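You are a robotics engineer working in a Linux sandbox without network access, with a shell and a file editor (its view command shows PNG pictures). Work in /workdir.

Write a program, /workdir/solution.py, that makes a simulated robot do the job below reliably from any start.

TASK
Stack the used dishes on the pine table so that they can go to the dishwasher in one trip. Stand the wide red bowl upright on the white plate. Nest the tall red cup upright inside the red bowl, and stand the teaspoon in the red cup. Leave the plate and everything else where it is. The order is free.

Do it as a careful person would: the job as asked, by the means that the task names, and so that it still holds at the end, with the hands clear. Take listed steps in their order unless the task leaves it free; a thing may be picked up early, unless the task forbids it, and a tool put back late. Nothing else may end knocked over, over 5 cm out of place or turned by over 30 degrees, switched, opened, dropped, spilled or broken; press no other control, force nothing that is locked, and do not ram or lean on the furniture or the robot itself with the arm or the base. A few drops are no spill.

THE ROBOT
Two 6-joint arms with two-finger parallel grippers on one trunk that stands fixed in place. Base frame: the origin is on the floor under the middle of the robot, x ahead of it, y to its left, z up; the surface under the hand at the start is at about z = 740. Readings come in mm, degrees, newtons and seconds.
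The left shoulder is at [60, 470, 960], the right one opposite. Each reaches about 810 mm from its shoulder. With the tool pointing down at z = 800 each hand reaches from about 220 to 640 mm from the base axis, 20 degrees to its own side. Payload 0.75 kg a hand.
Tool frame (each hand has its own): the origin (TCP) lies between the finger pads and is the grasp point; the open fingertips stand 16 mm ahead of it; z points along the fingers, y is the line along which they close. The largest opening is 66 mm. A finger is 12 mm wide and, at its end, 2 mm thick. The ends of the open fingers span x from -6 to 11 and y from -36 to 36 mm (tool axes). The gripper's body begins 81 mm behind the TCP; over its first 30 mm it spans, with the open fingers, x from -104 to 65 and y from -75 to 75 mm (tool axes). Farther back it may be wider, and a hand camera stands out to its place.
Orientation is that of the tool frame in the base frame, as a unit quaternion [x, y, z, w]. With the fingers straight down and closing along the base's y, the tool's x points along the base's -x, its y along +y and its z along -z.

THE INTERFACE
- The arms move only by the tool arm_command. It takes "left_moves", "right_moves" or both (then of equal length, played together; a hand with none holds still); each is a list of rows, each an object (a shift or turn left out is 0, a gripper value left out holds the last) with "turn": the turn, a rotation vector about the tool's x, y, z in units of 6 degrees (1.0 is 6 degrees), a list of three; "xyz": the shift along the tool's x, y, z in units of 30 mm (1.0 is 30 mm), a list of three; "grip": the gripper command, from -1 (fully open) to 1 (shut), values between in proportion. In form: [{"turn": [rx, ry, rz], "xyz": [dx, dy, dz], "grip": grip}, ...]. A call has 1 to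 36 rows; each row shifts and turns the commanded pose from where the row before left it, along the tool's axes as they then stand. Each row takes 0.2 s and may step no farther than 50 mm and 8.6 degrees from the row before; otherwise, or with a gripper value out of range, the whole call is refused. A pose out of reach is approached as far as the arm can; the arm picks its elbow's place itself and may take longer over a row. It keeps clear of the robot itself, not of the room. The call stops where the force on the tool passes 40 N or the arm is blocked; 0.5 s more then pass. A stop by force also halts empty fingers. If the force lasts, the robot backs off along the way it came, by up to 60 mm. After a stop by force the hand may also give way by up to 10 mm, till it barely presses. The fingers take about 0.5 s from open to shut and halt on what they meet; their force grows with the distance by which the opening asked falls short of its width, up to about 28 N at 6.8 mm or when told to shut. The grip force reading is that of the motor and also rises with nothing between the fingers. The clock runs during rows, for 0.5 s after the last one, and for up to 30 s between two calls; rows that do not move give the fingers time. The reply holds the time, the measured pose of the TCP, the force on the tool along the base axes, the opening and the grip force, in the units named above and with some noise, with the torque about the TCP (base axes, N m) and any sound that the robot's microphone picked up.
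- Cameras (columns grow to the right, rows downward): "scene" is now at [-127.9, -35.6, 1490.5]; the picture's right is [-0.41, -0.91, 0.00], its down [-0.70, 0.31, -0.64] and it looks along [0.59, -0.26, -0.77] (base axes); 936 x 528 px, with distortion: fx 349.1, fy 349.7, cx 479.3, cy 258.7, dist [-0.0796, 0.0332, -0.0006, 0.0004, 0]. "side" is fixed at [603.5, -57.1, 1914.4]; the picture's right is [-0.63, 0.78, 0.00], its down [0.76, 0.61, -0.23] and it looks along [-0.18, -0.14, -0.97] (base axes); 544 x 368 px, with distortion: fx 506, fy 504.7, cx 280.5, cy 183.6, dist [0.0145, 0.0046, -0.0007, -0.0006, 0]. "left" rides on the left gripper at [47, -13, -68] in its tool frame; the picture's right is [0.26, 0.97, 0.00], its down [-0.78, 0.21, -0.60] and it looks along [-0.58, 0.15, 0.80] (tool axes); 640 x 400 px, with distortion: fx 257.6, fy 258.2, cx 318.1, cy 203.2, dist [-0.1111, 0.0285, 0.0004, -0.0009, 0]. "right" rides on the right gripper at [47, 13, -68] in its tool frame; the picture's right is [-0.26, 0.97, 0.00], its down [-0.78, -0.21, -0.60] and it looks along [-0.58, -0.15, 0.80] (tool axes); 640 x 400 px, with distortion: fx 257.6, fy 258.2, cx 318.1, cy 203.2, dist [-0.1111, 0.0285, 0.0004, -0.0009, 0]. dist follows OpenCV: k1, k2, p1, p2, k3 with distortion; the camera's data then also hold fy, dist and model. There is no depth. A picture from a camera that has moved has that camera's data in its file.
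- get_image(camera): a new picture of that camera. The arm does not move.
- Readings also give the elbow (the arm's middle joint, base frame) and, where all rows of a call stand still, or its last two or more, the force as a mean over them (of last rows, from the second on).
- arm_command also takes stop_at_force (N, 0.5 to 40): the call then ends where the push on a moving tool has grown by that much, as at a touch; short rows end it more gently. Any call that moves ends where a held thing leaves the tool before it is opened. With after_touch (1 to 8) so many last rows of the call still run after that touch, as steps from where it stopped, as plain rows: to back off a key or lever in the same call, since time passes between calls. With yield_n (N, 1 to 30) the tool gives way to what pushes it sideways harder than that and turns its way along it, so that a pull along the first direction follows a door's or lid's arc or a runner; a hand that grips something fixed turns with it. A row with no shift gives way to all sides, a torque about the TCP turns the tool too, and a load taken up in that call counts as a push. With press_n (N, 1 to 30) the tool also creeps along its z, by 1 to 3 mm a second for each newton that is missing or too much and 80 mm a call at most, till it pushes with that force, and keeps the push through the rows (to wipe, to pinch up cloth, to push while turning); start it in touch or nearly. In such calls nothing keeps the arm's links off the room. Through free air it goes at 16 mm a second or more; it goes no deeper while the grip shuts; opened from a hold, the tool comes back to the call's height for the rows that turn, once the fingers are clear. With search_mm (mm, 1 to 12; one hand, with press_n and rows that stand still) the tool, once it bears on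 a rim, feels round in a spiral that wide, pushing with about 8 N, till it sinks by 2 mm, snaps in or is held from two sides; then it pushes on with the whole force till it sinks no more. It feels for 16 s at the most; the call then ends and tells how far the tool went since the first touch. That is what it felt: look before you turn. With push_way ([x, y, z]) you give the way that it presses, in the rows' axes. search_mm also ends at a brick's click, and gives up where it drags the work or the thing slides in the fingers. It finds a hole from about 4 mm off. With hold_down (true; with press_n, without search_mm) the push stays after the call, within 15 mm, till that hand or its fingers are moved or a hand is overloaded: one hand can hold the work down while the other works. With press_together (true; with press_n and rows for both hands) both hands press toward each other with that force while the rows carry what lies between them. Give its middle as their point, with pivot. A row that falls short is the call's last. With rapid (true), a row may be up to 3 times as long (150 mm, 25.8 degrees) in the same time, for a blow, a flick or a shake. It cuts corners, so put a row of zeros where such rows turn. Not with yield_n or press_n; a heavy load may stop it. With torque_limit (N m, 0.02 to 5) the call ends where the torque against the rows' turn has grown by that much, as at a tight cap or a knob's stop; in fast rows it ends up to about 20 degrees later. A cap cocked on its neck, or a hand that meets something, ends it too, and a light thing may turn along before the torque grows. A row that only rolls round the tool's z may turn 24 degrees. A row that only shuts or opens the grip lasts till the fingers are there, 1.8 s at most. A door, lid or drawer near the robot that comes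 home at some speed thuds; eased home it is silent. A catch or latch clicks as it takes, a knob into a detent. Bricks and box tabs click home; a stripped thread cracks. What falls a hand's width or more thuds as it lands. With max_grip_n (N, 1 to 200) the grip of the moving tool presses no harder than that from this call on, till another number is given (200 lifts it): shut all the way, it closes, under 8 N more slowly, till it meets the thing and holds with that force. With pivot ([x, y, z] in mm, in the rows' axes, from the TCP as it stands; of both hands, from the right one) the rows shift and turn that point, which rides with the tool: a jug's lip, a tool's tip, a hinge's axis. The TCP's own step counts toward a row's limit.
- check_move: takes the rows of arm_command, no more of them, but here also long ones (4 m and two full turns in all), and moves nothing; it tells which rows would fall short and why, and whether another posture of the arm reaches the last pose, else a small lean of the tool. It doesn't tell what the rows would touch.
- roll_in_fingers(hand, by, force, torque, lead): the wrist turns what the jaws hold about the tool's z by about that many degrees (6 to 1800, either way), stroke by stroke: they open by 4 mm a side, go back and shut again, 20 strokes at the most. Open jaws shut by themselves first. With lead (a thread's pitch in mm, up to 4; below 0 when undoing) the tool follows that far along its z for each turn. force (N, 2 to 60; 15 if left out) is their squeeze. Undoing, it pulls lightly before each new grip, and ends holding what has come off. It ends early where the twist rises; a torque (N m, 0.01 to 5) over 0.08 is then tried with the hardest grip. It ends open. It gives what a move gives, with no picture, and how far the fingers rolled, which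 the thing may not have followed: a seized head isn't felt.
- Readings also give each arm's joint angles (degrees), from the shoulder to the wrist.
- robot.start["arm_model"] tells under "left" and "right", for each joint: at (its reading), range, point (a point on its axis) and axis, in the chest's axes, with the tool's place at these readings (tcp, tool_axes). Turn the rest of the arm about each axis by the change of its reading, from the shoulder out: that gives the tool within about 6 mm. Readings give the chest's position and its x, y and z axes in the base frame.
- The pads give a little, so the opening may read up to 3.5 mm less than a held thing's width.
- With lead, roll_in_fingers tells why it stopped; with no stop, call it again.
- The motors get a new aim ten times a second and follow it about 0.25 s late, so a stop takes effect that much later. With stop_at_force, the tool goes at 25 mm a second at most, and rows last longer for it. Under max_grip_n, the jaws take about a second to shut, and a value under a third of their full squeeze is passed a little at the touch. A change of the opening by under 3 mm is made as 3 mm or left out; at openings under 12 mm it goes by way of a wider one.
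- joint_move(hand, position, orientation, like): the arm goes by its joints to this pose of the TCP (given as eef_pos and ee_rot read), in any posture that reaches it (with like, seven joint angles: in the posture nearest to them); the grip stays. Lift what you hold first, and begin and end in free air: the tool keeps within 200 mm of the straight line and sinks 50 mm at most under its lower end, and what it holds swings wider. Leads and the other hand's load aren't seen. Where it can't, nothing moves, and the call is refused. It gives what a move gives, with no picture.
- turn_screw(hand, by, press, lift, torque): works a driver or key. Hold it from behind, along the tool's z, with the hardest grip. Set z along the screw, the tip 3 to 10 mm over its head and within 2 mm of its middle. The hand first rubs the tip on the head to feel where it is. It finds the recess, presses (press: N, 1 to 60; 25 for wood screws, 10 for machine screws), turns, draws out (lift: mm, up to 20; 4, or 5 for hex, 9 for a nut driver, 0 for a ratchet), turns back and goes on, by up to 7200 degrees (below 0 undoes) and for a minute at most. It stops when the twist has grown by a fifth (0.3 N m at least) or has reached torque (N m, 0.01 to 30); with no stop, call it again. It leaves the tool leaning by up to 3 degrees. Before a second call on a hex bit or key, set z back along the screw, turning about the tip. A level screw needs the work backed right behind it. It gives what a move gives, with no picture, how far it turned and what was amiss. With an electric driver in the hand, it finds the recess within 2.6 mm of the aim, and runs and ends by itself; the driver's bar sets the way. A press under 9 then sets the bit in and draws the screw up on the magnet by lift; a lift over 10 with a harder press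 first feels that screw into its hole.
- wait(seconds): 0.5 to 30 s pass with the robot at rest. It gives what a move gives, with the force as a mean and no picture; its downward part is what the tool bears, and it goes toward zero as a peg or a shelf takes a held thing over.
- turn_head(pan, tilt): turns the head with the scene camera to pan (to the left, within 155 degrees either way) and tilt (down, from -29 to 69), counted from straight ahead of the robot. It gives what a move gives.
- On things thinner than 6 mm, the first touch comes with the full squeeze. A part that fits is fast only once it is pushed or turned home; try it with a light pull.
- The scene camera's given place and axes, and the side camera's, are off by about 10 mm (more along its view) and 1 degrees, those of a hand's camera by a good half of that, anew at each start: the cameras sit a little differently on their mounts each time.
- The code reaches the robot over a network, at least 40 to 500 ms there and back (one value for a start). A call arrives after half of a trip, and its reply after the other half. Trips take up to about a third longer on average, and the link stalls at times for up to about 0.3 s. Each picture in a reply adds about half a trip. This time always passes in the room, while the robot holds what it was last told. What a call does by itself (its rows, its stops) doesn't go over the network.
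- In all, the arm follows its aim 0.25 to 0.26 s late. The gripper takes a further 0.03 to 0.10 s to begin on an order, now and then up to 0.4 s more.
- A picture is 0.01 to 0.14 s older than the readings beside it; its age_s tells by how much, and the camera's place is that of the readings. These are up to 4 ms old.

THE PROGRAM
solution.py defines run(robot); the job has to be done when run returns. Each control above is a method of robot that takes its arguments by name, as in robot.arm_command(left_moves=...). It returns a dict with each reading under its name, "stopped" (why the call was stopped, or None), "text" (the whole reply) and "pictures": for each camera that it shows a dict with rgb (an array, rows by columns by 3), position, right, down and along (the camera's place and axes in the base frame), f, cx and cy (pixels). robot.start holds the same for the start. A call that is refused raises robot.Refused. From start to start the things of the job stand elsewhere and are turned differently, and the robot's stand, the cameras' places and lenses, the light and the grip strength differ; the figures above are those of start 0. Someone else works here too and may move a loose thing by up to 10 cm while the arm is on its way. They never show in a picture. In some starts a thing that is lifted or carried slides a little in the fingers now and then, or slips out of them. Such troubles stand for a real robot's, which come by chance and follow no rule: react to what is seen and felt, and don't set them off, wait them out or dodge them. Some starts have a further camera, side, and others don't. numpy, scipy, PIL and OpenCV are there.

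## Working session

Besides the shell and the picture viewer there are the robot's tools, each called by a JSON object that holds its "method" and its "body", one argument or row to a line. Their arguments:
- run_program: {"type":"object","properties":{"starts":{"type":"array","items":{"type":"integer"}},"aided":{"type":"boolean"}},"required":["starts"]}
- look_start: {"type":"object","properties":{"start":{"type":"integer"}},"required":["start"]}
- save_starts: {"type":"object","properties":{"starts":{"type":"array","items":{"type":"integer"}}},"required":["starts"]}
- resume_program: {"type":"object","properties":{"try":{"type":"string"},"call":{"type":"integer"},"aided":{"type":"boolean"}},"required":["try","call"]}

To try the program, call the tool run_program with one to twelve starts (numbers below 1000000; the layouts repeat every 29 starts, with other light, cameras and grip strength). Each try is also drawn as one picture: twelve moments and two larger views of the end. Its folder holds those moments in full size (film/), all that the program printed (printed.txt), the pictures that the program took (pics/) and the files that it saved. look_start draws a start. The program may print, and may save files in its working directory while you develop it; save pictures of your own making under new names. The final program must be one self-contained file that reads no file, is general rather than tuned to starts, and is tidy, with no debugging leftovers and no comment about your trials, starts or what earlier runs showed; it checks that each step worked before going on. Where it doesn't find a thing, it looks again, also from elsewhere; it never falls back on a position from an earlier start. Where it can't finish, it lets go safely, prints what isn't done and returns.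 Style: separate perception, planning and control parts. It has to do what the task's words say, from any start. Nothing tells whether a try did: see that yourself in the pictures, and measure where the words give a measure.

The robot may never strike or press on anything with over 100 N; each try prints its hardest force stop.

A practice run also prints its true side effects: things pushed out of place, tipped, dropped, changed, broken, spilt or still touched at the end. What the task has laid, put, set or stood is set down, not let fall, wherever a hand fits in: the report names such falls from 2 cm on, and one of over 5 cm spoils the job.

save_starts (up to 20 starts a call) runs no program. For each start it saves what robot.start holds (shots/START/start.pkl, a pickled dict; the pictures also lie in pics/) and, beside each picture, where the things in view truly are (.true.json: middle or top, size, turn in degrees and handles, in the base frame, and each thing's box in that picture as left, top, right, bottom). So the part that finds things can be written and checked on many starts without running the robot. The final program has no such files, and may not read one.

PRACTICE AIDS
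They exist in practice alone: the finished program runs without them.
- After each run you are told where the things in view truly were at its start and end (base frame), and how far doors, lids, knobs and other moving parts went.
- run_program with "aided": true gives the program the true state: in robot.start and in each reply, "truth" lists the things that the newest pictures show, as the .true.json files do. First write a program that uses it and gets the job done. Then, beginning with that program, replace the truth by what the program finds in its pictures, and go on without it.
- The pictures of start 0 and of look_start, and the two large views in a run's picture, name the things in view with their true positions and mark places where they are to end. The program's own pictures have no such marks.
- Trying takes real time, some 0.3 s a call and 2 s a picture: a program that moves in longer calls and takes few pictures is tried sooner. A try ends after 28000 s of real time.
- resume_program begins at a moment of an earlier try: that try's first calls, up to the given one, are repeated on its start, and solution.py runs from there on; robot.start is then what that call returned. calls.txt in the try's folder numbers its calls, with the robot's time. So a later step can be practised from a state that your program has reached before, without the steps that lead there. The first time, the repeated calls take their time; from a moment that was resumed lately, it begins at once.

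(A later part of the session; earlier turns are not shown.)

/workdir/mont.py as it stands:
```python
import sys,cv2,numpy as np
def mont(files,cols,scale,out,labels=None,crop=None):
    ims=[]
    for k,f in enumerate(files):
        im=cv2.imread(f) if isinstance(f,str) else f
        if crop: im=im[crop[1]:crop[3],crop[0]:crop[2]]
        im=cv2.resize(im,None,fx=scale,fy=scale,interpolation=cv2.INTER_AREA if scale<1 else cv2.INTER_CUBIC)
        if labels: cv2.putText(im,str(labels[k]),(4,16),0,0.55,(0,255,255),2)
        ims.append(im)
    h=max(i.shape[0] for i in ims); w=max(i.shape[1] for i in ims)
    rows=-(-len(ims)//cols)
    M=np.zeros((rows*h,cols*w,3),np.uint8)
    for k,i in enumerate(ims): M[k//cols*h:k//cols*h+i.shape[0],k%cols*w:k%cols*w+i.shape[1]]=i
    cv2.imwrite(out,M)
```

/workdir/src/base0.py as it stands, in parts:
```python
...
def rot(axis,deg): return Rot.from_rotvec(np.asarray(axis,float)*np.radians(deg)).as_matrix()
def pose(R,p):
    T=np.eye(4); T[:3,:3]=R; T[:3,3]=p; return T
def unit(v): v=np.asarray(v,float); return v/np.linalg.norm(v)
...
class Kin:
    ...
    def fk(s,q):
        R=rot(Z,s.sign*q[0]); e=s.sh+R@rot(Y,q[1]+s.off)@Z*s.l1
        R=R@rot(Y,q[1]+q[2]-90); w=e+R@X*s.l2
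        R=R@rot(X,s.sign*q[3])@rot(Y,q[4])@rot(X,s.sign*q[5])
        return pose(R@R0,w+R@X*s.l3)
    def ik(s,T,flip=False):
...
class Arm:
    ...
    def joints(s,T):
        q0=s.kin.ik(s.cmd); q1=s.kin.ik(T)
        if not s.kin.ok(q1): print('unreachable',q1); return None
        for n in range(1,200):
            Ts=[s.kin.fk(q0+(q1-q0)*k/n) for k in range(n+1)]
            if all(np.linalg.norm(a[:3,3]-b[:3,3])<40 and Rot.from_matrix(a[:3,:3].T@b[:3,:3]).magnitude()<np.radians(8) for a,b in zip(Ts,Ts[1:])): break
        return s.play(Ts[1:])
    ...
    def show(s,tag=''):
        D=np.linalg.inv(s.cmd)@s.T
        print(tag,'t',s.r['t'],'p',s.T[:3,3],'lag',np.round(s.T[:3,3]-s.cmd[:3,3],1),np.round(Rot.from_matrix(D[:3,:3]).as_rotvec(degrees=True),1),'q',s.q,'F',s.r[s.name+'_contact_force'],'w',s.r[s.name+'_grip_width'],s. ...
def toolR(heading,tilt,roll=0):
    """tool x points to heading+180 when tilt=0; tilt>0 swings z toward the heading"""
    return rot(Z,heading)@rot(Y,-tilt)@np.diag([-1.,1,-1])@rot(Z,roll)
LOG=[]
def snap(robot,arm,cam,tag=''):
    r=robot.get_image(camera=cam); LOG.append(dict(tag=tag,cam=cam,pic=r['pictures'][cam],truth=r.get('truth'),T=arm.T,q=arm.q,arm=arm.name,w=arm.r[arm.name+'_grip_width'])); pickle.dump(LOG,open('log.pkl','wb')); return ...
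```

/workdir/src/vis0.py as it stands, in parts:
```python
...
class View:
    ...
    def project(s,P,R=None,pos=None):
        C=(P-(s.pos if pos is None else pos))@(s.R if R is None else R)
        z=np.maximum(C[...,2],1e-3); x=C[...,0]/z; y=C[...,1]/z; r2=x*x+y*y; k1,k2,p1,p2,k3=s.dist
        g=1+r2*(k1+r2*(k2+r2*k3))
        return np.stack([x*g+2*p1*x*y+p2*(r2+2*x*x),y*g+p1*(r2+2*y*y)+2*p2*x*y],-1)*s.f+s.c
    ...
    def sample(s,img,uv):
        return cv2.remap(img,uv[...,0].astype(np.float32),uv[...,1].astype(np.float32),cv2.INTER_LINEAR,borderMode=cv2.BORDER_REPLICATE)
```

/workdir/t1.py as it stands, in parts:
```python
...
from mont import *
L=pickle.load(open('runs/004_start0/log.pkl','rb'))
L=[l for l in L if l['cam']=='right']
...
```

View /workdir/v/a.png

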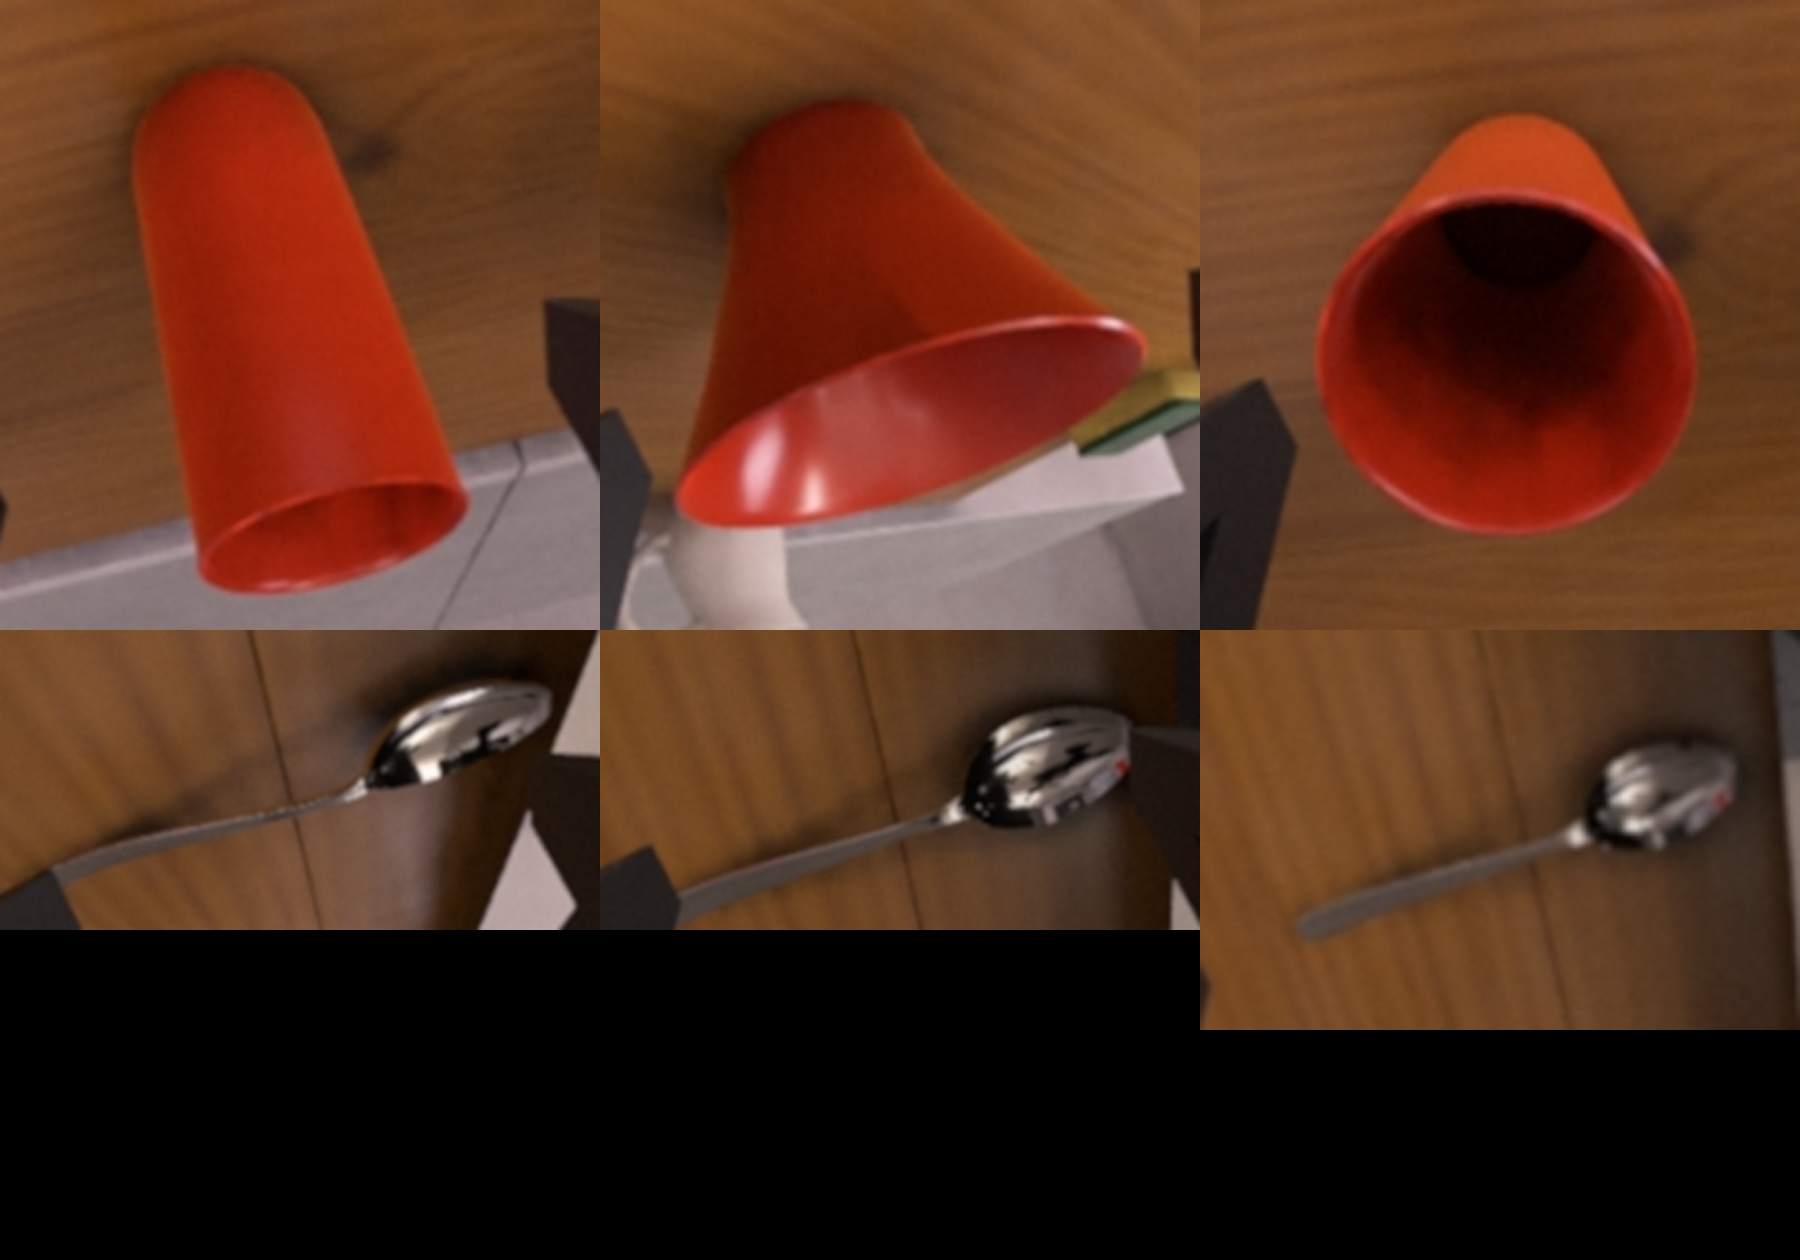

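```bash
cd /workdir && cat > t2.py <<'E'
import sys,pickle,json; sys.path.insert(0,'src')
from vis0 import *
np.set_printoptions(suppress=True,precision=2,linewidth=200)
for cam in ['scene','right']:
  for i in range(0,40,2):
    s=pickle.load(open(f'shots/{i}/start.pkl','rb')); v=View(s['pictures'][cam]); im=v.img
    th={t['name']:t for t in json.load(open(f'shots/{i}/pics/000_{cam}.true.json'))['things']}
    R,G,B=im.transpose(2,0,1)
    m=((R-B)>0.3*R)&(R>50)&(G>0.42*R)
    wood=np.median(im[m],0)
    out=f'{cam} {i} f{v.f[0]:.0f} {im.shape[:2]} wood {wood} g/r {np.percentile((G/R)[m],[2,50,98])} b/r {np.percentile((B/R)[m],[2,50,98])}'
    m=(G<0.42*R)&(R>50)
    if m.sum()>50: out+=f' red g/r {np.percentile((G/R)[m],[20,50,80])} b/r {np.median((B/R)[m]):.2f}'
    if 'side plate' in th:
        b=th['side plate']['box']; out+=f" plate {np.median(im[b[1]:b[3],b[0]:b[2]].reshape(-1,3),0)}"
    print(out)
E
python3 t2.py 2>/dev/null
```

```text
scene 0 f349 (528, 936) wood [118.  76.  40.] g/r [0.6  0.65 0.75] b/r [0.26 0.35 0.58] red g/r [0.2  0.24 0.29] b/r 0.09 plate [182. 171. 173.]
scene 2 f369 (528, 936) wood [116.  76.  40.] g/r [0.6  0.66 0.76] b/r [0.25 0.35 0.58] red g/r [0.2  0.25 0.3 ] b/r 0.09 plate [181. 171. 169.]
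scene 4 f346 (528, 936) wood [121.  79.  41.] g/r [0.59 0.65 0.76] b/r [0.23 0.34 0.57] red g/r [0.19 0.24 0.3 ] b/r 0.08 plate [188. 177. 173.]
scene 6 f460 (528, 936) wood [121.  79.  40.] g/r [0.59 0.65 0.74] b/r [0.23 0.33 0.53] red g/r [0.19 0.25 0.3 ] b/r 0.09 plate [176. 166. 159.]
scene 8 f429 (528, 936) wood [118.  70.  36.] g/r [0.54 0.6  0.72] b/r [0.22 0.31 0.58] red g/r [0.18 0.23 0.3 ] b/r 0.09 plate [190. 166. 166.]
scene 10 f428 (528, 936) wood [105.  70.  37.] g/r [0.6  0.66 0.76] b/r [0.24 0.35 0.58] red g/r [0.19 0.24 0.3 ] b/r 0.09 plate [156. 148. 147.]
scene 12 f396 (528, 936) wood [111.  71.  36.] g/r [0.59 0.64 0.75] b/r [0.22 0.33 0.56] red g/r [0.2  0.24 0.28] b/r 0.08 plate [176. 164. 158.]
scene 14 f391 (528, 936) wood [117.  71.  37.] g/r [0.55 0.61 0.71] b/r [0.22 0.32 0.53] red g/r [0.2  0.23 0.3 ] b/r 0.08 plate [174. 155. 155.]
scene 16 f374 (528, 936) wood [89. 60. 30.] g/r [0.62 0.67 0.77] b/r [0.24 0.34 0.56] red g/r [0.19 0.25 0.31] b/r 0.08 plate [151. 149. 150.]
scene 18 f358 (528, 936) wood [111.  74.  38.] g/r [0.61 0.67 0.77] b/r [0.25 0.35 0.58] red g/r [0.2  0.25 0.3 ] b/r 0.09 plate [173. 166. 162.]
scene 20 f432 (528, 936) wood [98. 63. 33.] g/r [0.58 0.65 0.75] b/r [0.24 0.34 0.56] red g/r [0.18 0.24 0.29] b/r 0.08 plate [160. 152. 151.]
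scene 22 f369 (528, 936) wood [109.  72.  36.] g/r [0.6  0.66 0.76] b/r [0.23 0.33 0.53] red g/r [0.21 0.24 0.31] b/r 0.07 plate [167. 160. 152.]
scene 24 f440 (528, 936) wood [108.  64.  32.] g/r [0.54 0.59 0.7 ] b/r [0.21 0.3  0.53] red g/r [0.17 0.22 0.28] b/r 0.07 plate [169. 147. 146.]
scene 26 f379 (528, 936) wood [93. 65. 33.] g/r [0.64 0.7  0.81] b/r [0.24 0.36 0.59] red g/r [0.21 0.25 0.3 ] b/r 0.08 plate [170. 171. 166.]
scene 28 f413 (528, 936) wood [99. 67. 33.] g/r [0.62 0.68 0.77] b/r [0.23 0.34 0.55] red g/r [0.21 0.25 0.31] b/r 0.08 plate [148. 145. 141.]
scene 30 f376 (528, 936) wood [104.  65.  33.] g/r [0.57 0.63 0.73] b/r [0.21 0.32 0.54] red g/r [0.18 0.23 0.28] b/r 0.07 plate [158. 144. 141.]
scene 32 f352 (528, 936) wood [125.  82.  43.] g/r [0.6  0.66 0.75] b/r [0.24 0.35 0.55] red g/r [0.21 0.25 0.29] b/r 0.09 plate [170. 162. 160.]
scene 34 f408 (528, 936) wood [116.  70.  33.] g/r [0.54 0.6  0.83] b/r [0.18 0.29 0.69] red g/r [0.17 0.22 0.28] b/r 0.05 plate [181. 158. 143.]
scene 36 f459 (528, 936) wood [97. 64. 32.] g/r [0.61 0.66 0.75] b/r [0.24 0.33 0.53] red g/r [0.19 0.24 0.29] b/r 0.07 plate [155. 148. 145.]
scene 38 f452 (528, 936) wood [135.  81.  39.] g/r [0.56 0.61 0.75] b/r [0.21 0.29 0.57] red g/r [0.18 0.24 0.28] b/r 0.07 plate [202. 177. 164.]
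right 0 f258 (400, 640) wood [124.  76.  43.] g/r [0.55 0.62 0.78] b/r [0.24 0.35 0.66] red g/r [0.13 0.2  0.28] b/r 0.07 plate [nan nan nan]
right 2 f258 (400, 640) wood [126.  81.  45.] g/r [0.59 0.65 0.75] b/r [0.27 0.37 0.61] red g/r [0.18 0.24 0.3 ] b/r 0.09 plate [nan nan nan]
right 4 f258 (400, 640) wood [116.  74.  39.] g/r [0.58 0.64 0.71] b/r [0.25 0.34 0.51] red g/r [0.17 0.23 0.26] b/r 0.07 plate [173. 161. 156.]
right 6 f258 (400, 640) wood [119.  78.  41.] g/r [0.62 0.66 0.76] b/r [0.27 0.35 0.58] red g/r [0.19 0.26 0.29] b/r 0.10 plate [162. 154. 150.]
right 8 f258 (400, 640) wood [106.  66.  35.] g/r [0.58 0.62 0.74] b/r [0.25 0.33 0.59] red g/r [0.2  0.23 0.25] b/r 0.07 plate [160. 147. 148.]
right 10 f258 (400, 640) wood [109.  75.  44.] g/r [0.64 0.69 0.79] b/r [0.3  0.41 0.63] red g/r [0.17 0.25 0.34] b/r 0.11 plate [nan nan nan]
right 12 f258 (400, 640) wood [114.  75.  40.] g/r [0.61 0.66 0.74] b/r [0.27 0.36 0.54] red g/r [0.19 0.25 0.28] b/r 0.08 plate [165. 155. 154.]
right 14 f258 (400, 640) wood [118.  69.  38.] g/r [0.55 0.59 0.68] b/r [0.25 0.32 0.57] red g/r [0.2  0.22 0.26] b/r 0.07 plate [nan nan nan]
right 16 f258 (400, 640) wood [101.  64.  31.] g/r [0.59 0.64 0.7 ] b/r [0.23 0.31 0.46] red g/r [0.2  0.23 0.25] b/r 0.06 plate [154. 143. 137.]
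right 18 f258 (400, 640) wood [108.  70.  37.] g/r [0.6  0.65 0.72] b/r [0.26 0.35 0.52] red g/r [0.18 0.25 0.3 ] b/r 0.09 plate [159. 149. 147.]
right 20 f258 (400, 640) wood [106.  69.  38.] g/r [0.58 0.65 0.71] b/r [0.26 0.35 0.5 ] red g/r [0.19 0.24 0.29] b/r 0.09 plate [163. 152. 150.]
right 22 f258 (400, 640) wood [114.  80.  41.] g/r [0.64 0.71 0.82] b/r [0.28 0.38 0.62] red g/r [0.21 0.26 0.31] b/r 0.08 plate [nan nan nan]
right 24 f258 (400, 640) wood [117.  74.  42.] g/r [0.59 0.64 0.7 ] b/r [0.28 0.37 0.53] red g/r [0.18 0.25 0.28] b/r 0.09 plate [173. 158. 165.]
right 26 f258 (400, 640) wood [92. 65. 35.] g/r [0.63 0.71 0.8 ] b/r [0.25 0.38 0.62] red g/r [0.17 0.25 0.3 ] b/r 0.07 plate [nan nan nan]
right 28 f258 (400, 640) wood [113.  78.  42.] g/r [0.65 0.69 0.8 ] b/r [0.3  0.38 0.62] red g/r [0.21 0.26 0.28] b/r 0.09 plate [nan nan nan]
right 30 f258 (400, 640) wood [103.  67.  35.] g/r [0.61 0.66 0.73] b/r [0.25 0.34 0.53] red g/r [0.18 0.24 0.28] b/r 0.07 plate [nan nan nan]
right 32 f258 (400, 640) wood [126.  83.  45.] g/r [0.61 0.66 0.78] b/r [0.27 0.36 0.62] red g/r [0.2  0.26 0.3 ] b/r 0.09 plate [nan nan nan]
right 34 f258 (400, 640) wood [115.  70.  33.] g/r [0.56 0.61 0.72] b/r [0.21 0.29 0.53] red g/r [0.16 0.25 0.3 ] b/r 0.06 plate [nan nan nan]
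right 36 f258 (400, 640) wood [122.  77.  39.] g/r [0.59 0.63 0.74] b/r [0.25 0.33 0.58] red g/r [0.19 0.24 0.28] b/r 0.08 plate [185. 167. 160.]
right 38 f258 (400, 640) wood [140.  84.  44.] g/r [0.56 0.6  0.74] b/r [0.24 0.32 0.58] red g/r [0.12 0.18 0.24] b/r 0.05 plate [nan nan nan]
```

```bash
cd /workdir && cat >> src/vis0.py <<'E'
    def classify(s):
        im=cv2.GaussianBlur(s.img,(0,0),0.7); R,G,B=im.transpose(2,0,1)
        wood=(R>50)&(G>0.5*R)&(G<0.78*R)&(B<0.5*R)
        if wood.sum()>2000:
            G=G*0.65/np.median(G[wood]/R[wood]); B=B*0.34/np.median(B[wood]/R[wood]); lvl=np.median(R[wood])
        else: lvl=110
        ramp=lambda v,a,b: np.clip((v-a)/(b-a),0,1)
        Rr=R+4
        red=np.maximum(ramp((G+3)/Rr,0.56,0.36),ramp((G-B)/(R-B+1e-3),0.22,0.1)*ramp((G+3)/Rr,0.75,0.6)*ramp(R,lvl*.7,lvl))*ramp(R-G,6,14)
        white=ramp(B/lvl,0.55,1.05)*ramp(B/Rr,0.6,0.75)
        dark=ramp(R/lvl,0.62,0.5)*ramp(G/Rr,0.5,0.6)*ramp(B/Rr,0.42,0.55)
        s.maps={'red':red.astype(np.float32),'white':white.astype(np.float32),'dark':dark.astype(np.float32)}
        return s
class Shape:
    def __init__(s,name,z,r,colour,floor=None): s.name=name; s.z=np.array(z,float); s.r=np.array(r,float); s.colour=colour; s.floor=floor
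    def radius(s,z): return np.interp(z,s.z,s.r)
def frame(axis):
    x=np.cross([0,1.,0],axis); x/=np.linalg.norm(x); return np.c_[x,np.cross(axis,x),axis]
def blocked(shape,eye,P,hollow=False,margin=0.7):
    """eye, P in the body's frame"""
    t=np.linspace(0,1,40)**2*260+1.5
    d=eye-P; d/=np.linalg.norm(d,axis=1,keepdims=True)
    Q=P[:,None]+d[:,None]*t[None,:,None]
    within=(Q[...,2]>0)&(Q[...,2]<shape.z[-1]); e=np.hypot(Q[...,0],Q[...,1])-shape.radius(Q[...,2])
    ins=(within&(e<-margin)).any(1)
    return ins&(within&(e>-2.5)).any(1) if hollow else ins
def outline(shape,eye,n=90):
    """returns z, azimuth, kind, local point, local tangent, local outward"""
    a=np.arange(n)*2*np.pi/n; H=shape.z[-1]; out=[]
    def ring(z,r,kind,a=a):
        u=np.c_[np.cos(a),np.sin(a),0*a]
        out.append((np.full(len(a),z),a,np.full(len(a),kind),u*r+[0,0,z],np.c_[-u[:,1],u[:,0],0*a]))
    ring(H,shape.r[-1],0)
    if shape.colour=='red':
        ring(shape.z[0],shape.r[0],1,a[::2])
        z=np.arange(shape.z[0]+2,H-1,4.); r=shape.radius(z); sl=(shape.radius(z+1)-shape.radius(z-1))/2
        c=(r+sl*(eye[2]-z))/np.hypot(eye[0],eye[1]); ok=np.abs(c)<0.97
        for sg in (-1,1):
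            az=np.arctan2(eye[1],eye[0])+sg*np.arccos(c[ok]); u=np.c_[np.cos(az),np.sin(az),0*az]
            out.append((z[ok],az,np.full(ok.sum(),2),u*r[ok,None]+z[ok,None]*[0,0,1],u*sl[ok,None]+[0,0,1]))
        ring(shape.floor[1],shape.floor[0],3,a[::2])
    z,az,kind,P,Tn=(np.concatenate(x) for x in zip(*out))
    vis=np.where(kind==3,~blocked(shape,eye,P,True),~blocked(shape,eye,P))
    d=P-eye; d/=np.linalg.norm(d,axis=1,keepdims=True)
    if shape.colour=='red':
        behind=blocked(shape,eye,P+d*25)|blocked(shape,eye,P+d*8)|blocked(shape,eye,P+d*90)
        vis&=(kind==3)|~behind
    return z[vis],az[vis],kind[vis],P[vis],Tn[vis]
def find_edges(v,colour,uv,nrm,kind,S):
    t=np.arange(-S-3,S+3.01,0.5); pts=uv[:,None]+nrm[:,None]*t[None,:,None]
    col=v.sample(v.img,pts); m=v.sample(v.maps[colour],pts); dark=v.sample(v.maps['dark'],pts)
    k=5
    score=m[:,:-2*k]-m[:,2*k:]
    lr=np.log(col[...,0]+8); fl=np.clip((lr[:,6:]-lr[:,:-6])[:,k-3:len(t)-k-3]/0.35,0,3)
    fl=np.where(fl>1,1+0.3*(fl-1),fl)
    score=np.where((kind==3)[:,None],fl,score); tt=t[k:-k]
    j=np.argmax(cv2.blur(score.astype(np.float32),(3,1))-0.2*np.abs(tt)/S,1); i=np.arange(len(uv)); best=score[i,j]; j=j+k
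    w=np.clip(j[:,None]+np.arange(-5,6),0,len(t)-1); c=col[i[:,None],w]
    d=c[:,-2:].mean(1)-c[:,:2].mean(1); pr=np.einsum('ijk,ik->ij',c,d); g=np.maximum(np.diff(pr,axis=1),0)**2
    off=t[j]+(g*(np.arange(10)-4.5)).sum(1)/(g.sum(1)+1e-9)*0.5
    h,wd=v.img.shape[:2]; e=uv+nrm*off[:,None]
    ok=(best>0.5)&((dark[i[:,None],w].max(1)<0.5)|(kind==3))&(e>3).all(1)&(e[:,0]<wd-4)&(e[:,1]<h-4)
    return e,ok
E
cat > calib.py <<'E'
import sys,pickle,json; sys.path.insert(0,'src')
from vis0 import *
from mont import *
from scipy.optimize import least_squares
np.set_printoptions(suppress=True,precision=2,linewidth=200)
SH={'red cup':Shape('cup',[0,6,40,75,110,146],[27,29,30.5,32,34,35.7],'red',(27,7)),
    'red bowl':Shape('bowl',[0,6,15,25,40,55,72,89],[28,30,31,33,39,46,54,63],'red',(26,8)),
    'side plate':Shape('plate',[0,20],[60,99.3],'white')}
def corr(v,bodies,S):
    out=[]
    for n,c in bodies.items():
        sh=SH[n]; z,az,kind,P,Tn=outline(sh,v.pos-c)
        ok=np.ones(len(P),bool)
        for m,c2 in bodies.items():
            if m!=n: ok&=~blocked(SH[m],v.pos-c2,P+c-c2)
        C=(P+c-v.pos)@v.R; ok&=(C[:,2]>30)&(np.hypot(C[:,0],C[:,1])<1.9*C[:,2])
        if S>4: ok&=kind!=3
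        z,az,kind,P,Tn=z[ok],az[ok],kind[ok],P[ok],Tn[ok]
        if len(z)==0: continue
        uv=v.project(P+c); t=v.project(P+c+Tn*.1)-uv; nr=np.c_[t[:,1],-t[:,0]]/np.linalg.norm(t,axis=1,keepdims=True)
        nr*=np.sign(((v.project(P*[1.01,1.01,1]+c)-uv)*nr).sum(1))[:,None]
        e,ok=find_edges(v,sh.colour,uv,nr,kind,S)
        out.append((n,z[ok],az[ok],kind[ok],nr[ok],e[ok]))
    return out
def pts(sh,z,az,kind):
    r=sh.radius(z); z=z.copy()
    if sh.floor: r=np.where(kind==3,sh.floor[0],r); z[kind==3]=sh.floor[1]
    return np.c_[r*np.cos(az),r*np.sin(az),z]
def resid(v,bodies,co,x):
    R=Rot.from_rotvec(x[:3]).as_matrix()@v.R0; pos=v.pos0+x[3:]
    return np.concatenate([((v.project(pts(SH[n],z,az,k)+bodies[n],R,pos)-e)*nr).sum(1) for n,z,az,k,nr,e in co])
def fitcam(v,bodies,sched=(25,15,8,4,2,2)):
    for S in sched:
        co=corr(v,bodies,S)
        v.x=least_squares(lambda x:np.r_[resid(v,bodies,co,x)/max(.5,S/4),x[:3]/.05,x[3:]/(S>4 and 3 or 15)],v.x,loss='soft_l1',x_scale=[.001]*3+[1]*3).x
        v.R=Rot.from_rotvec(v.x[:3]).as_matrix()@v.R0; v.pos=v.pos0+v.x[3:]
    v.co=co; v.res=resid(v,bodies,co,v.x)
def draw(v,bodies,s=1):
    im=cv2.resize(v.rgb[:,:,::-1],None,fx=s,fy=s,interpolation=cv2.INTER_CUBIC)
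    for n,z,az,k,nr,e in v.co:
        for p,q in zip(e,v.project(pts(SH[n],z,az,k)+bodies[n])):
            cv2.circle(im,tuple(np.round((p+.5)*s-.5).astype(int)),1,(0,255,0),-1); cv2.circle(im,tuple(np.round((q+.5)*s-.5).astype(int)),0,(255,0,0),-1)
    return im
def fitshape(V):
    c,b,p=SH.values()
    def setp(y):
        c.r=y[:6]; b.r=y[6:14]; p.r[1]=y[14]; c.floor=(y[15],7); b.floor=(y[16],8)
    y0=np.r_[c.r,b.r,p.r[1],c.floor[0],b.floor[0]]
    from scipy.sparse import lil_matrix
    def f(w):
        setp(w[:17]); return np.concatenate([np.r_[resid(v,v.bodies,v.co,w[17+6*i:23+6*i])/.5,w[20+6*i:23+6*i]/30] for i,v in enumerate(V)]+[(w[:17]-y0)/5])
    w=np.r_[y0,np.concatenate([v.x for v in V])]
    sp=lil_matrix((len(f(w)),len(w))); sp[:,:17]=1; o=0
    for i,v in enumerate(V): sp[o:o+len(v.res)+3,17+6*i:23+6*i]=1; o+=len(v.res)+3
    w=least_squares(f,w,loss='soft_l1',jac_sparsity=sp,x_scale=[1]*17+([.003]*3+[1]*3)*len(V),max_nfev=15).x; setp(w[:17])
    for i,v in enumerate(V): v.x=w[17+6*i:23+6*i]; v.R=Rot.from_rotvec(v.x[:3]).as_matrix()@v.R0; v.pos=v.pos0+v.x[3:]
    print('cup',c.r,c.floor,'\nbowl',b.r,b.floor,'plate',p.r)
def load(run):
    V=[]
    for l in pickle.load(open(run+'/log.pkl','rb')):
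        if l['cam'] not in('left','right'): continue
        v=View(l['pic']).classify(); v.l=l; v.x=np.zeros(6)
        if 'bodies' not in locals(): bodies={}
        for t in l['truth']:
            if t['name'] in SH: bodies[t['name']]=np.array(t['centre'][:2]+[740.])
        v.bodies=bodies; V.append(v)
    return V
def report(V):
    for v in V:
        T=v.l['T']; Rr=Rot.from_rotvec(v.x[:3]).as_matrix(); tcp=v.pos+Rr@(T[:3,3]-v.pos0)
        print(v.l['tag'].ljust(8),v.l['arm'][0],len(v.res),f'rms {np.median(np.abs(v.res)):.2f}','rot base',np.degrees(v.x[:3]),'tool',np.degrees(v.x[:3])@T[:3,:3],'cam',v.x[3:],'tcp',tcp-T[:3,3],'q',v.l['q'].round())
if __name__=='__main__':
    V=load('runs/004_start0')[:10]
    for v in V: fitcam(v,v.bodies)
    for it in range(3):
        fitshape(V)
        for v in V: fitcam(v,v.bodies,(3,2,2))
    report(V)
    mont([draw(v,v.bodies) for v in V[:9]],3,1,'v/a.png')
E
time python3 calib.py
```

```text
cup [28.38 31.53 32.71 33.68 34.51 36.07] (np.float64(28.09567734064479), 7) 
bowl [28.42 29.95 31.46 34.01 39.84 46.16 54.41 62.77] (np.float64(26.270892715743383), 8) plate [ 60.   100.01]
cup [28.41 31.75 32.88 33.83 34.61 36.08] (np.float64(28.204745079852103), 7) 
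bowl [28.38 29.94 31.27 34.28 40.02 46.11 54.39 62.8 ] (np.float64(26.303074963885525), 8) plate [ 60.   100.02]
cup [28.35 31.77 32.89 33.86 34.62 36.07] (np.float64(28.219996636669187), 7) 
bowl [28.37 29.96 31.28 34.28 40.1  46.06 54.36 62.81] (np.float64(26.297535633621354), 8) plate [ 60.   100.01]
cup      r 256 rms 0.19 rot base [ 1.41  3.88 -5.09] tool [-2.31  3.41  5.09] cam [11.17 -1.72 -1.17] tcp [ 6.25 -4.25 -4.47] q [20. 28. 53. -0. 98.  5.]
cup      r 234 rms 0.21 rot base [ 1.44  3.91 -5.57] tool [-2.36  3.42  5.58] cam [11.18 -0.26 -1.22] tcp [ 6.34 -3.18 -4.52] q [18. 38. 54. -0. 88.  3.]
cup      r 194 rms 0.20 rot base [ 3.83  3.83 -6.78] tool [0.53 2.78 8.2 ] cam [12.21 -0.62 -1.07] tcp [10.86 -8.54 -6.3 ] q [ 21.   1. 125. -14.  17.  18.]
cuptop   r 295 rms 0.24 rot base [ 2.93  1.62 -6.61] tool [-1.26 -2.83  6.73] cam [ -2.35  -7.52 -11.91] tcp [ -2.22  -2.81 -10.7 ] q [  23.   23.   80.  -22.   63. -118.]
bowltop  r 144 rms 0.17 rot base [ 1.83  1.85 -6.09] tool [-1.96 -2.53  5.8 ] cam [ -1.53  -7.8  -10.82] tcp [ -2.16  -4.61 -10.04] q [  47.   43.   46.  -24.   86. -103.]
bowl     r 260 rms 0.16 rot base [-0.42  3.78 -5.07] tool [-2.13  3.19  5.05] cam [ 8.76  1.51 -1.65] tcp [ 5.78 -2.92 -4.71] q [ 41.  45.  30.  -1. 105.   0.]
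bowl     r 149 rms 0.19 rot base [ 0.31  5.12 -6.38] tool [-2.67  3.77  6.76] cam [12.53  3.59  0.82] tcp [ 9.47 -1.71 -3.58] q [39. 40. 62. -0. 70. -1.]
bowl     r 127 rms 0.23 rot base [ 4.16  5.24 -0.99] tool [-4.1  -1.05  5.27] cam [19.47  4.    8.12] tcp [19.09  4.3   8.07] q [  24.   20.  116.   76.   26. -103.]
plate    r 262 rms 0.19 rot base [ 0.47  3.57 -6.29] tool [-3.29  1.37  6.31] cam [ 3.76  7.87 -1.  ] tcp [ 3.21  4.51 -2.95] q [ 29. -22. 128.   0.  74. -31.]
plate    r 153 rms 0.19 rot base [ 1.03  1.63 -7.54] tool [-2.9  -1.78  7.  ] cam [-2.36 -5.18 -7.18] tcp [-1.33 -3.01 -6.57] q [ 44. -10. 129. -24.  60. -83.]
real	0m5.167s
user	0m5.122s
sys	0m0.205s
```

View /workdir/v/a.png

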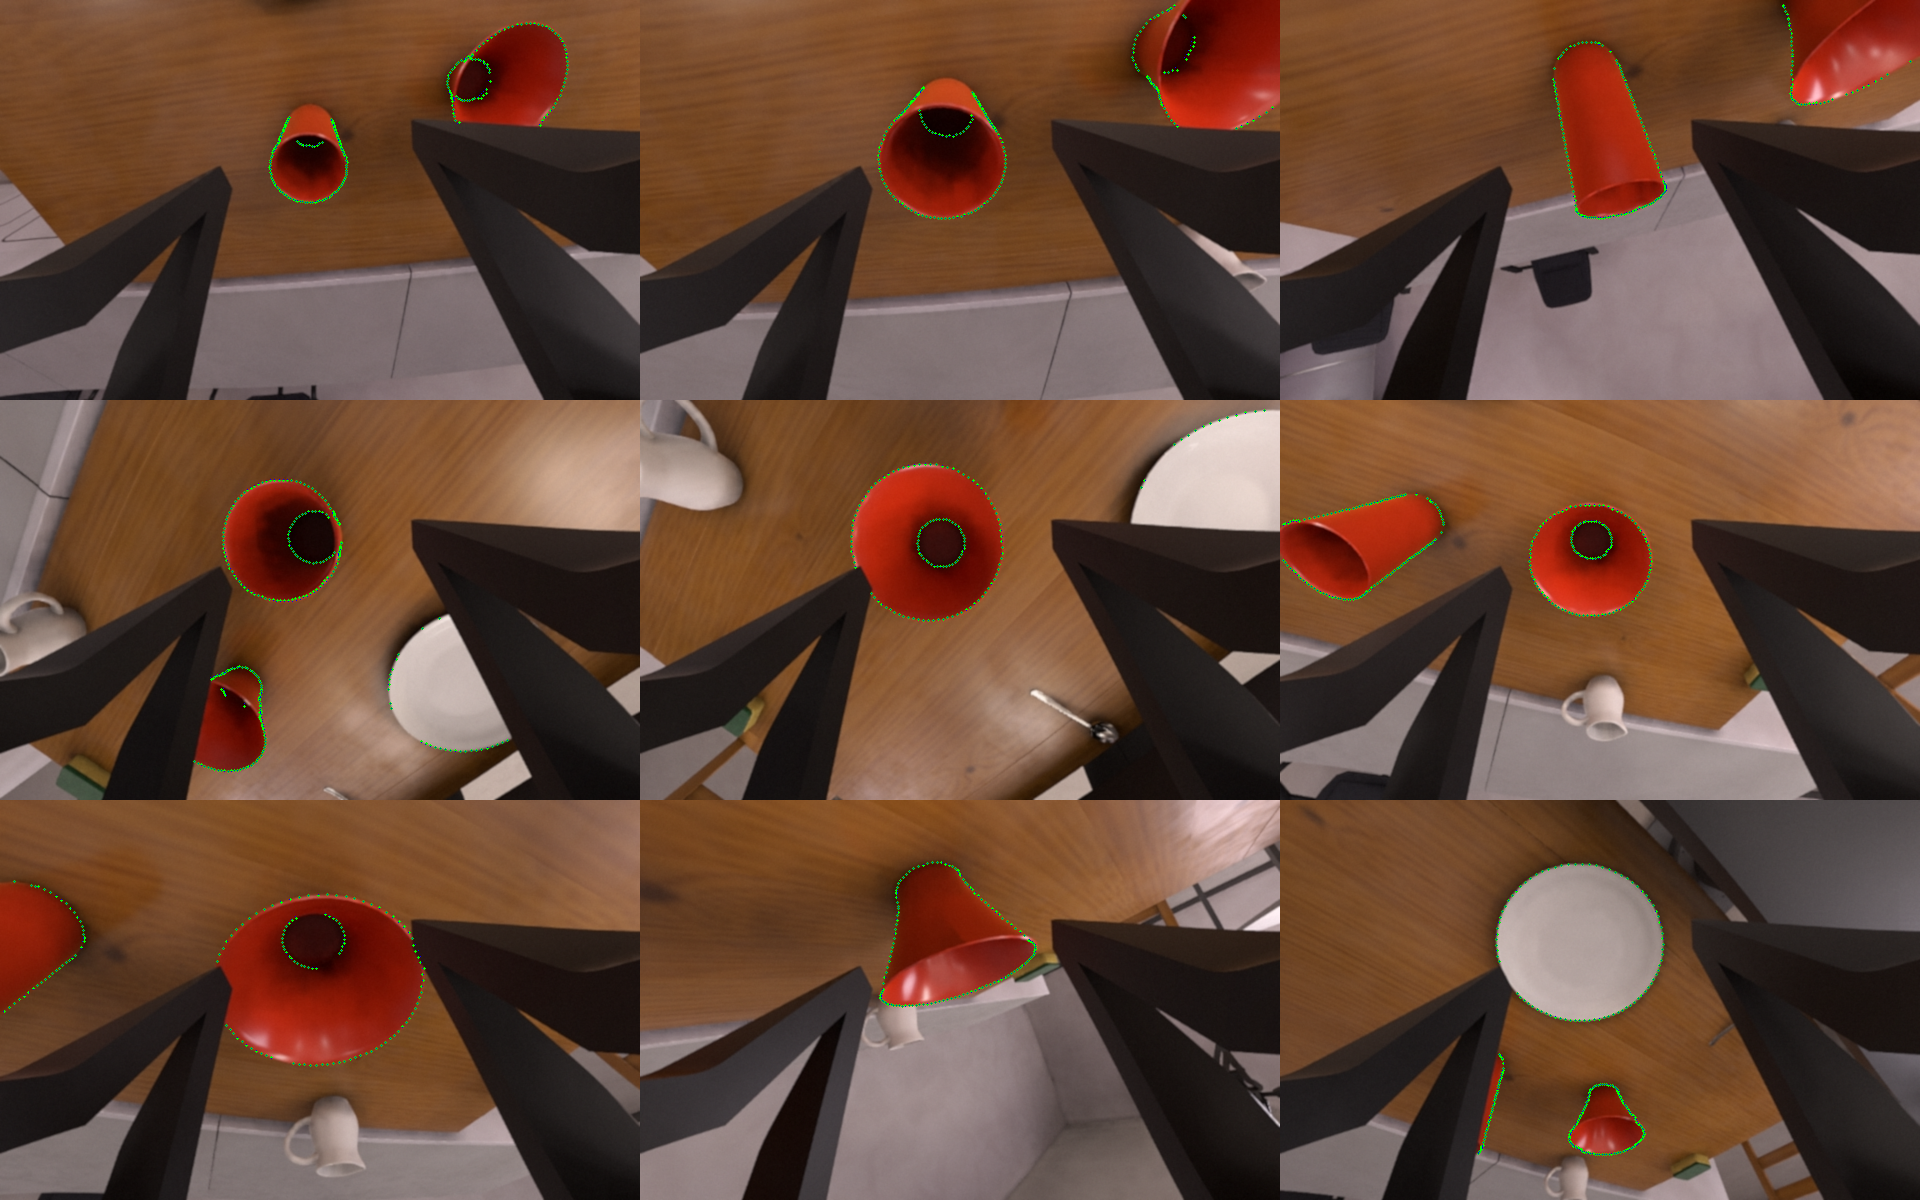

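```bash
cd /workdir && cat > src/exp2.py <<'E'
def run(robot):
    np.set_printoptions(suppress=True,precision=1,linewidth=200)
    rng=np.random.default_rng(int(robot.start['head pan, tilt'][1]*10))
    R=Arm(robot,'right'); L=Arm(robot,'left')
    th={t['name']:np.array(t['centre']) for t in robot.start['truth']}
    def park(a):
        s=1 if a.name=='left' else -1
        a.joints(pose(toolR(10*s,0),[380,540*s,1100]))
    park(R); park(L); snap(robot,R,'scene')
    objs=np.array([th[n] for n in('red cup','red bowl','side plate')])
    for a in (R,L):
        s=1 if a.name=='right' else -1; k=0
        for it in range(20000):
            Rm=toolR(rng.uniform(-180,180),0)@rot(unit([*rng.normal(size=2),0]),rng.uniform(0,60))
            tgt=rng.dirichlet([1,1,1])@objs
            cam=np.array([47,13*s,-68.]); d=unit([-0.3,-0.15*s,0.9])
            T=pose(Rm,tgt-Rm@(cam+d*rng.uniform(250,420)))
            q=a.kin.ik(T)
            if T[2,3]<950 or T[0,3]<220 or not a.kin.ok(q,8) or abs(q[4])<20 or q[2]<30 or abs(q[3])>110: continue
            C=(objs-(T[:3,3]+Rm@cam))@Rm
            ax=np.array([[-.26*s,.97,0],[-.78,-.21*s,-.6],[-.58,-.15*s,.8]]); C=C@ax.T; u=C[:,:2]/C[:,2:]
            good=(C[:,2]>0)&(np.abs(u[:,0])<1.1)&(u[:,1]>-.7)&((u[:,1]<-.3)|((np.abs(u[:,0])<.35+.3*u[:,1])&(u[:,1]<.6)))
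            if good.sum()<2: continue
            q0=a.kin.ik(a.cmd)
            if min(a.kin.fk(q0+(q-q0)*t)[2,3] for t in np.linspace(0,1,15))<945: continue
            a.joints(T); a.show('p%d'%k); snap(robot,a,a.name,'p%d'%k); LOG[-1]['qcmd']=q; LOG[-1]['qprev']=q0; LOG[-1]['model']=robot.start['arm_model']; k+=1
            if k==30: break
        park(a)
    snap(robot,R,'scene')
E
cat src/base0.py src/exp2.py > solution.py
```

```text
(no output)
```

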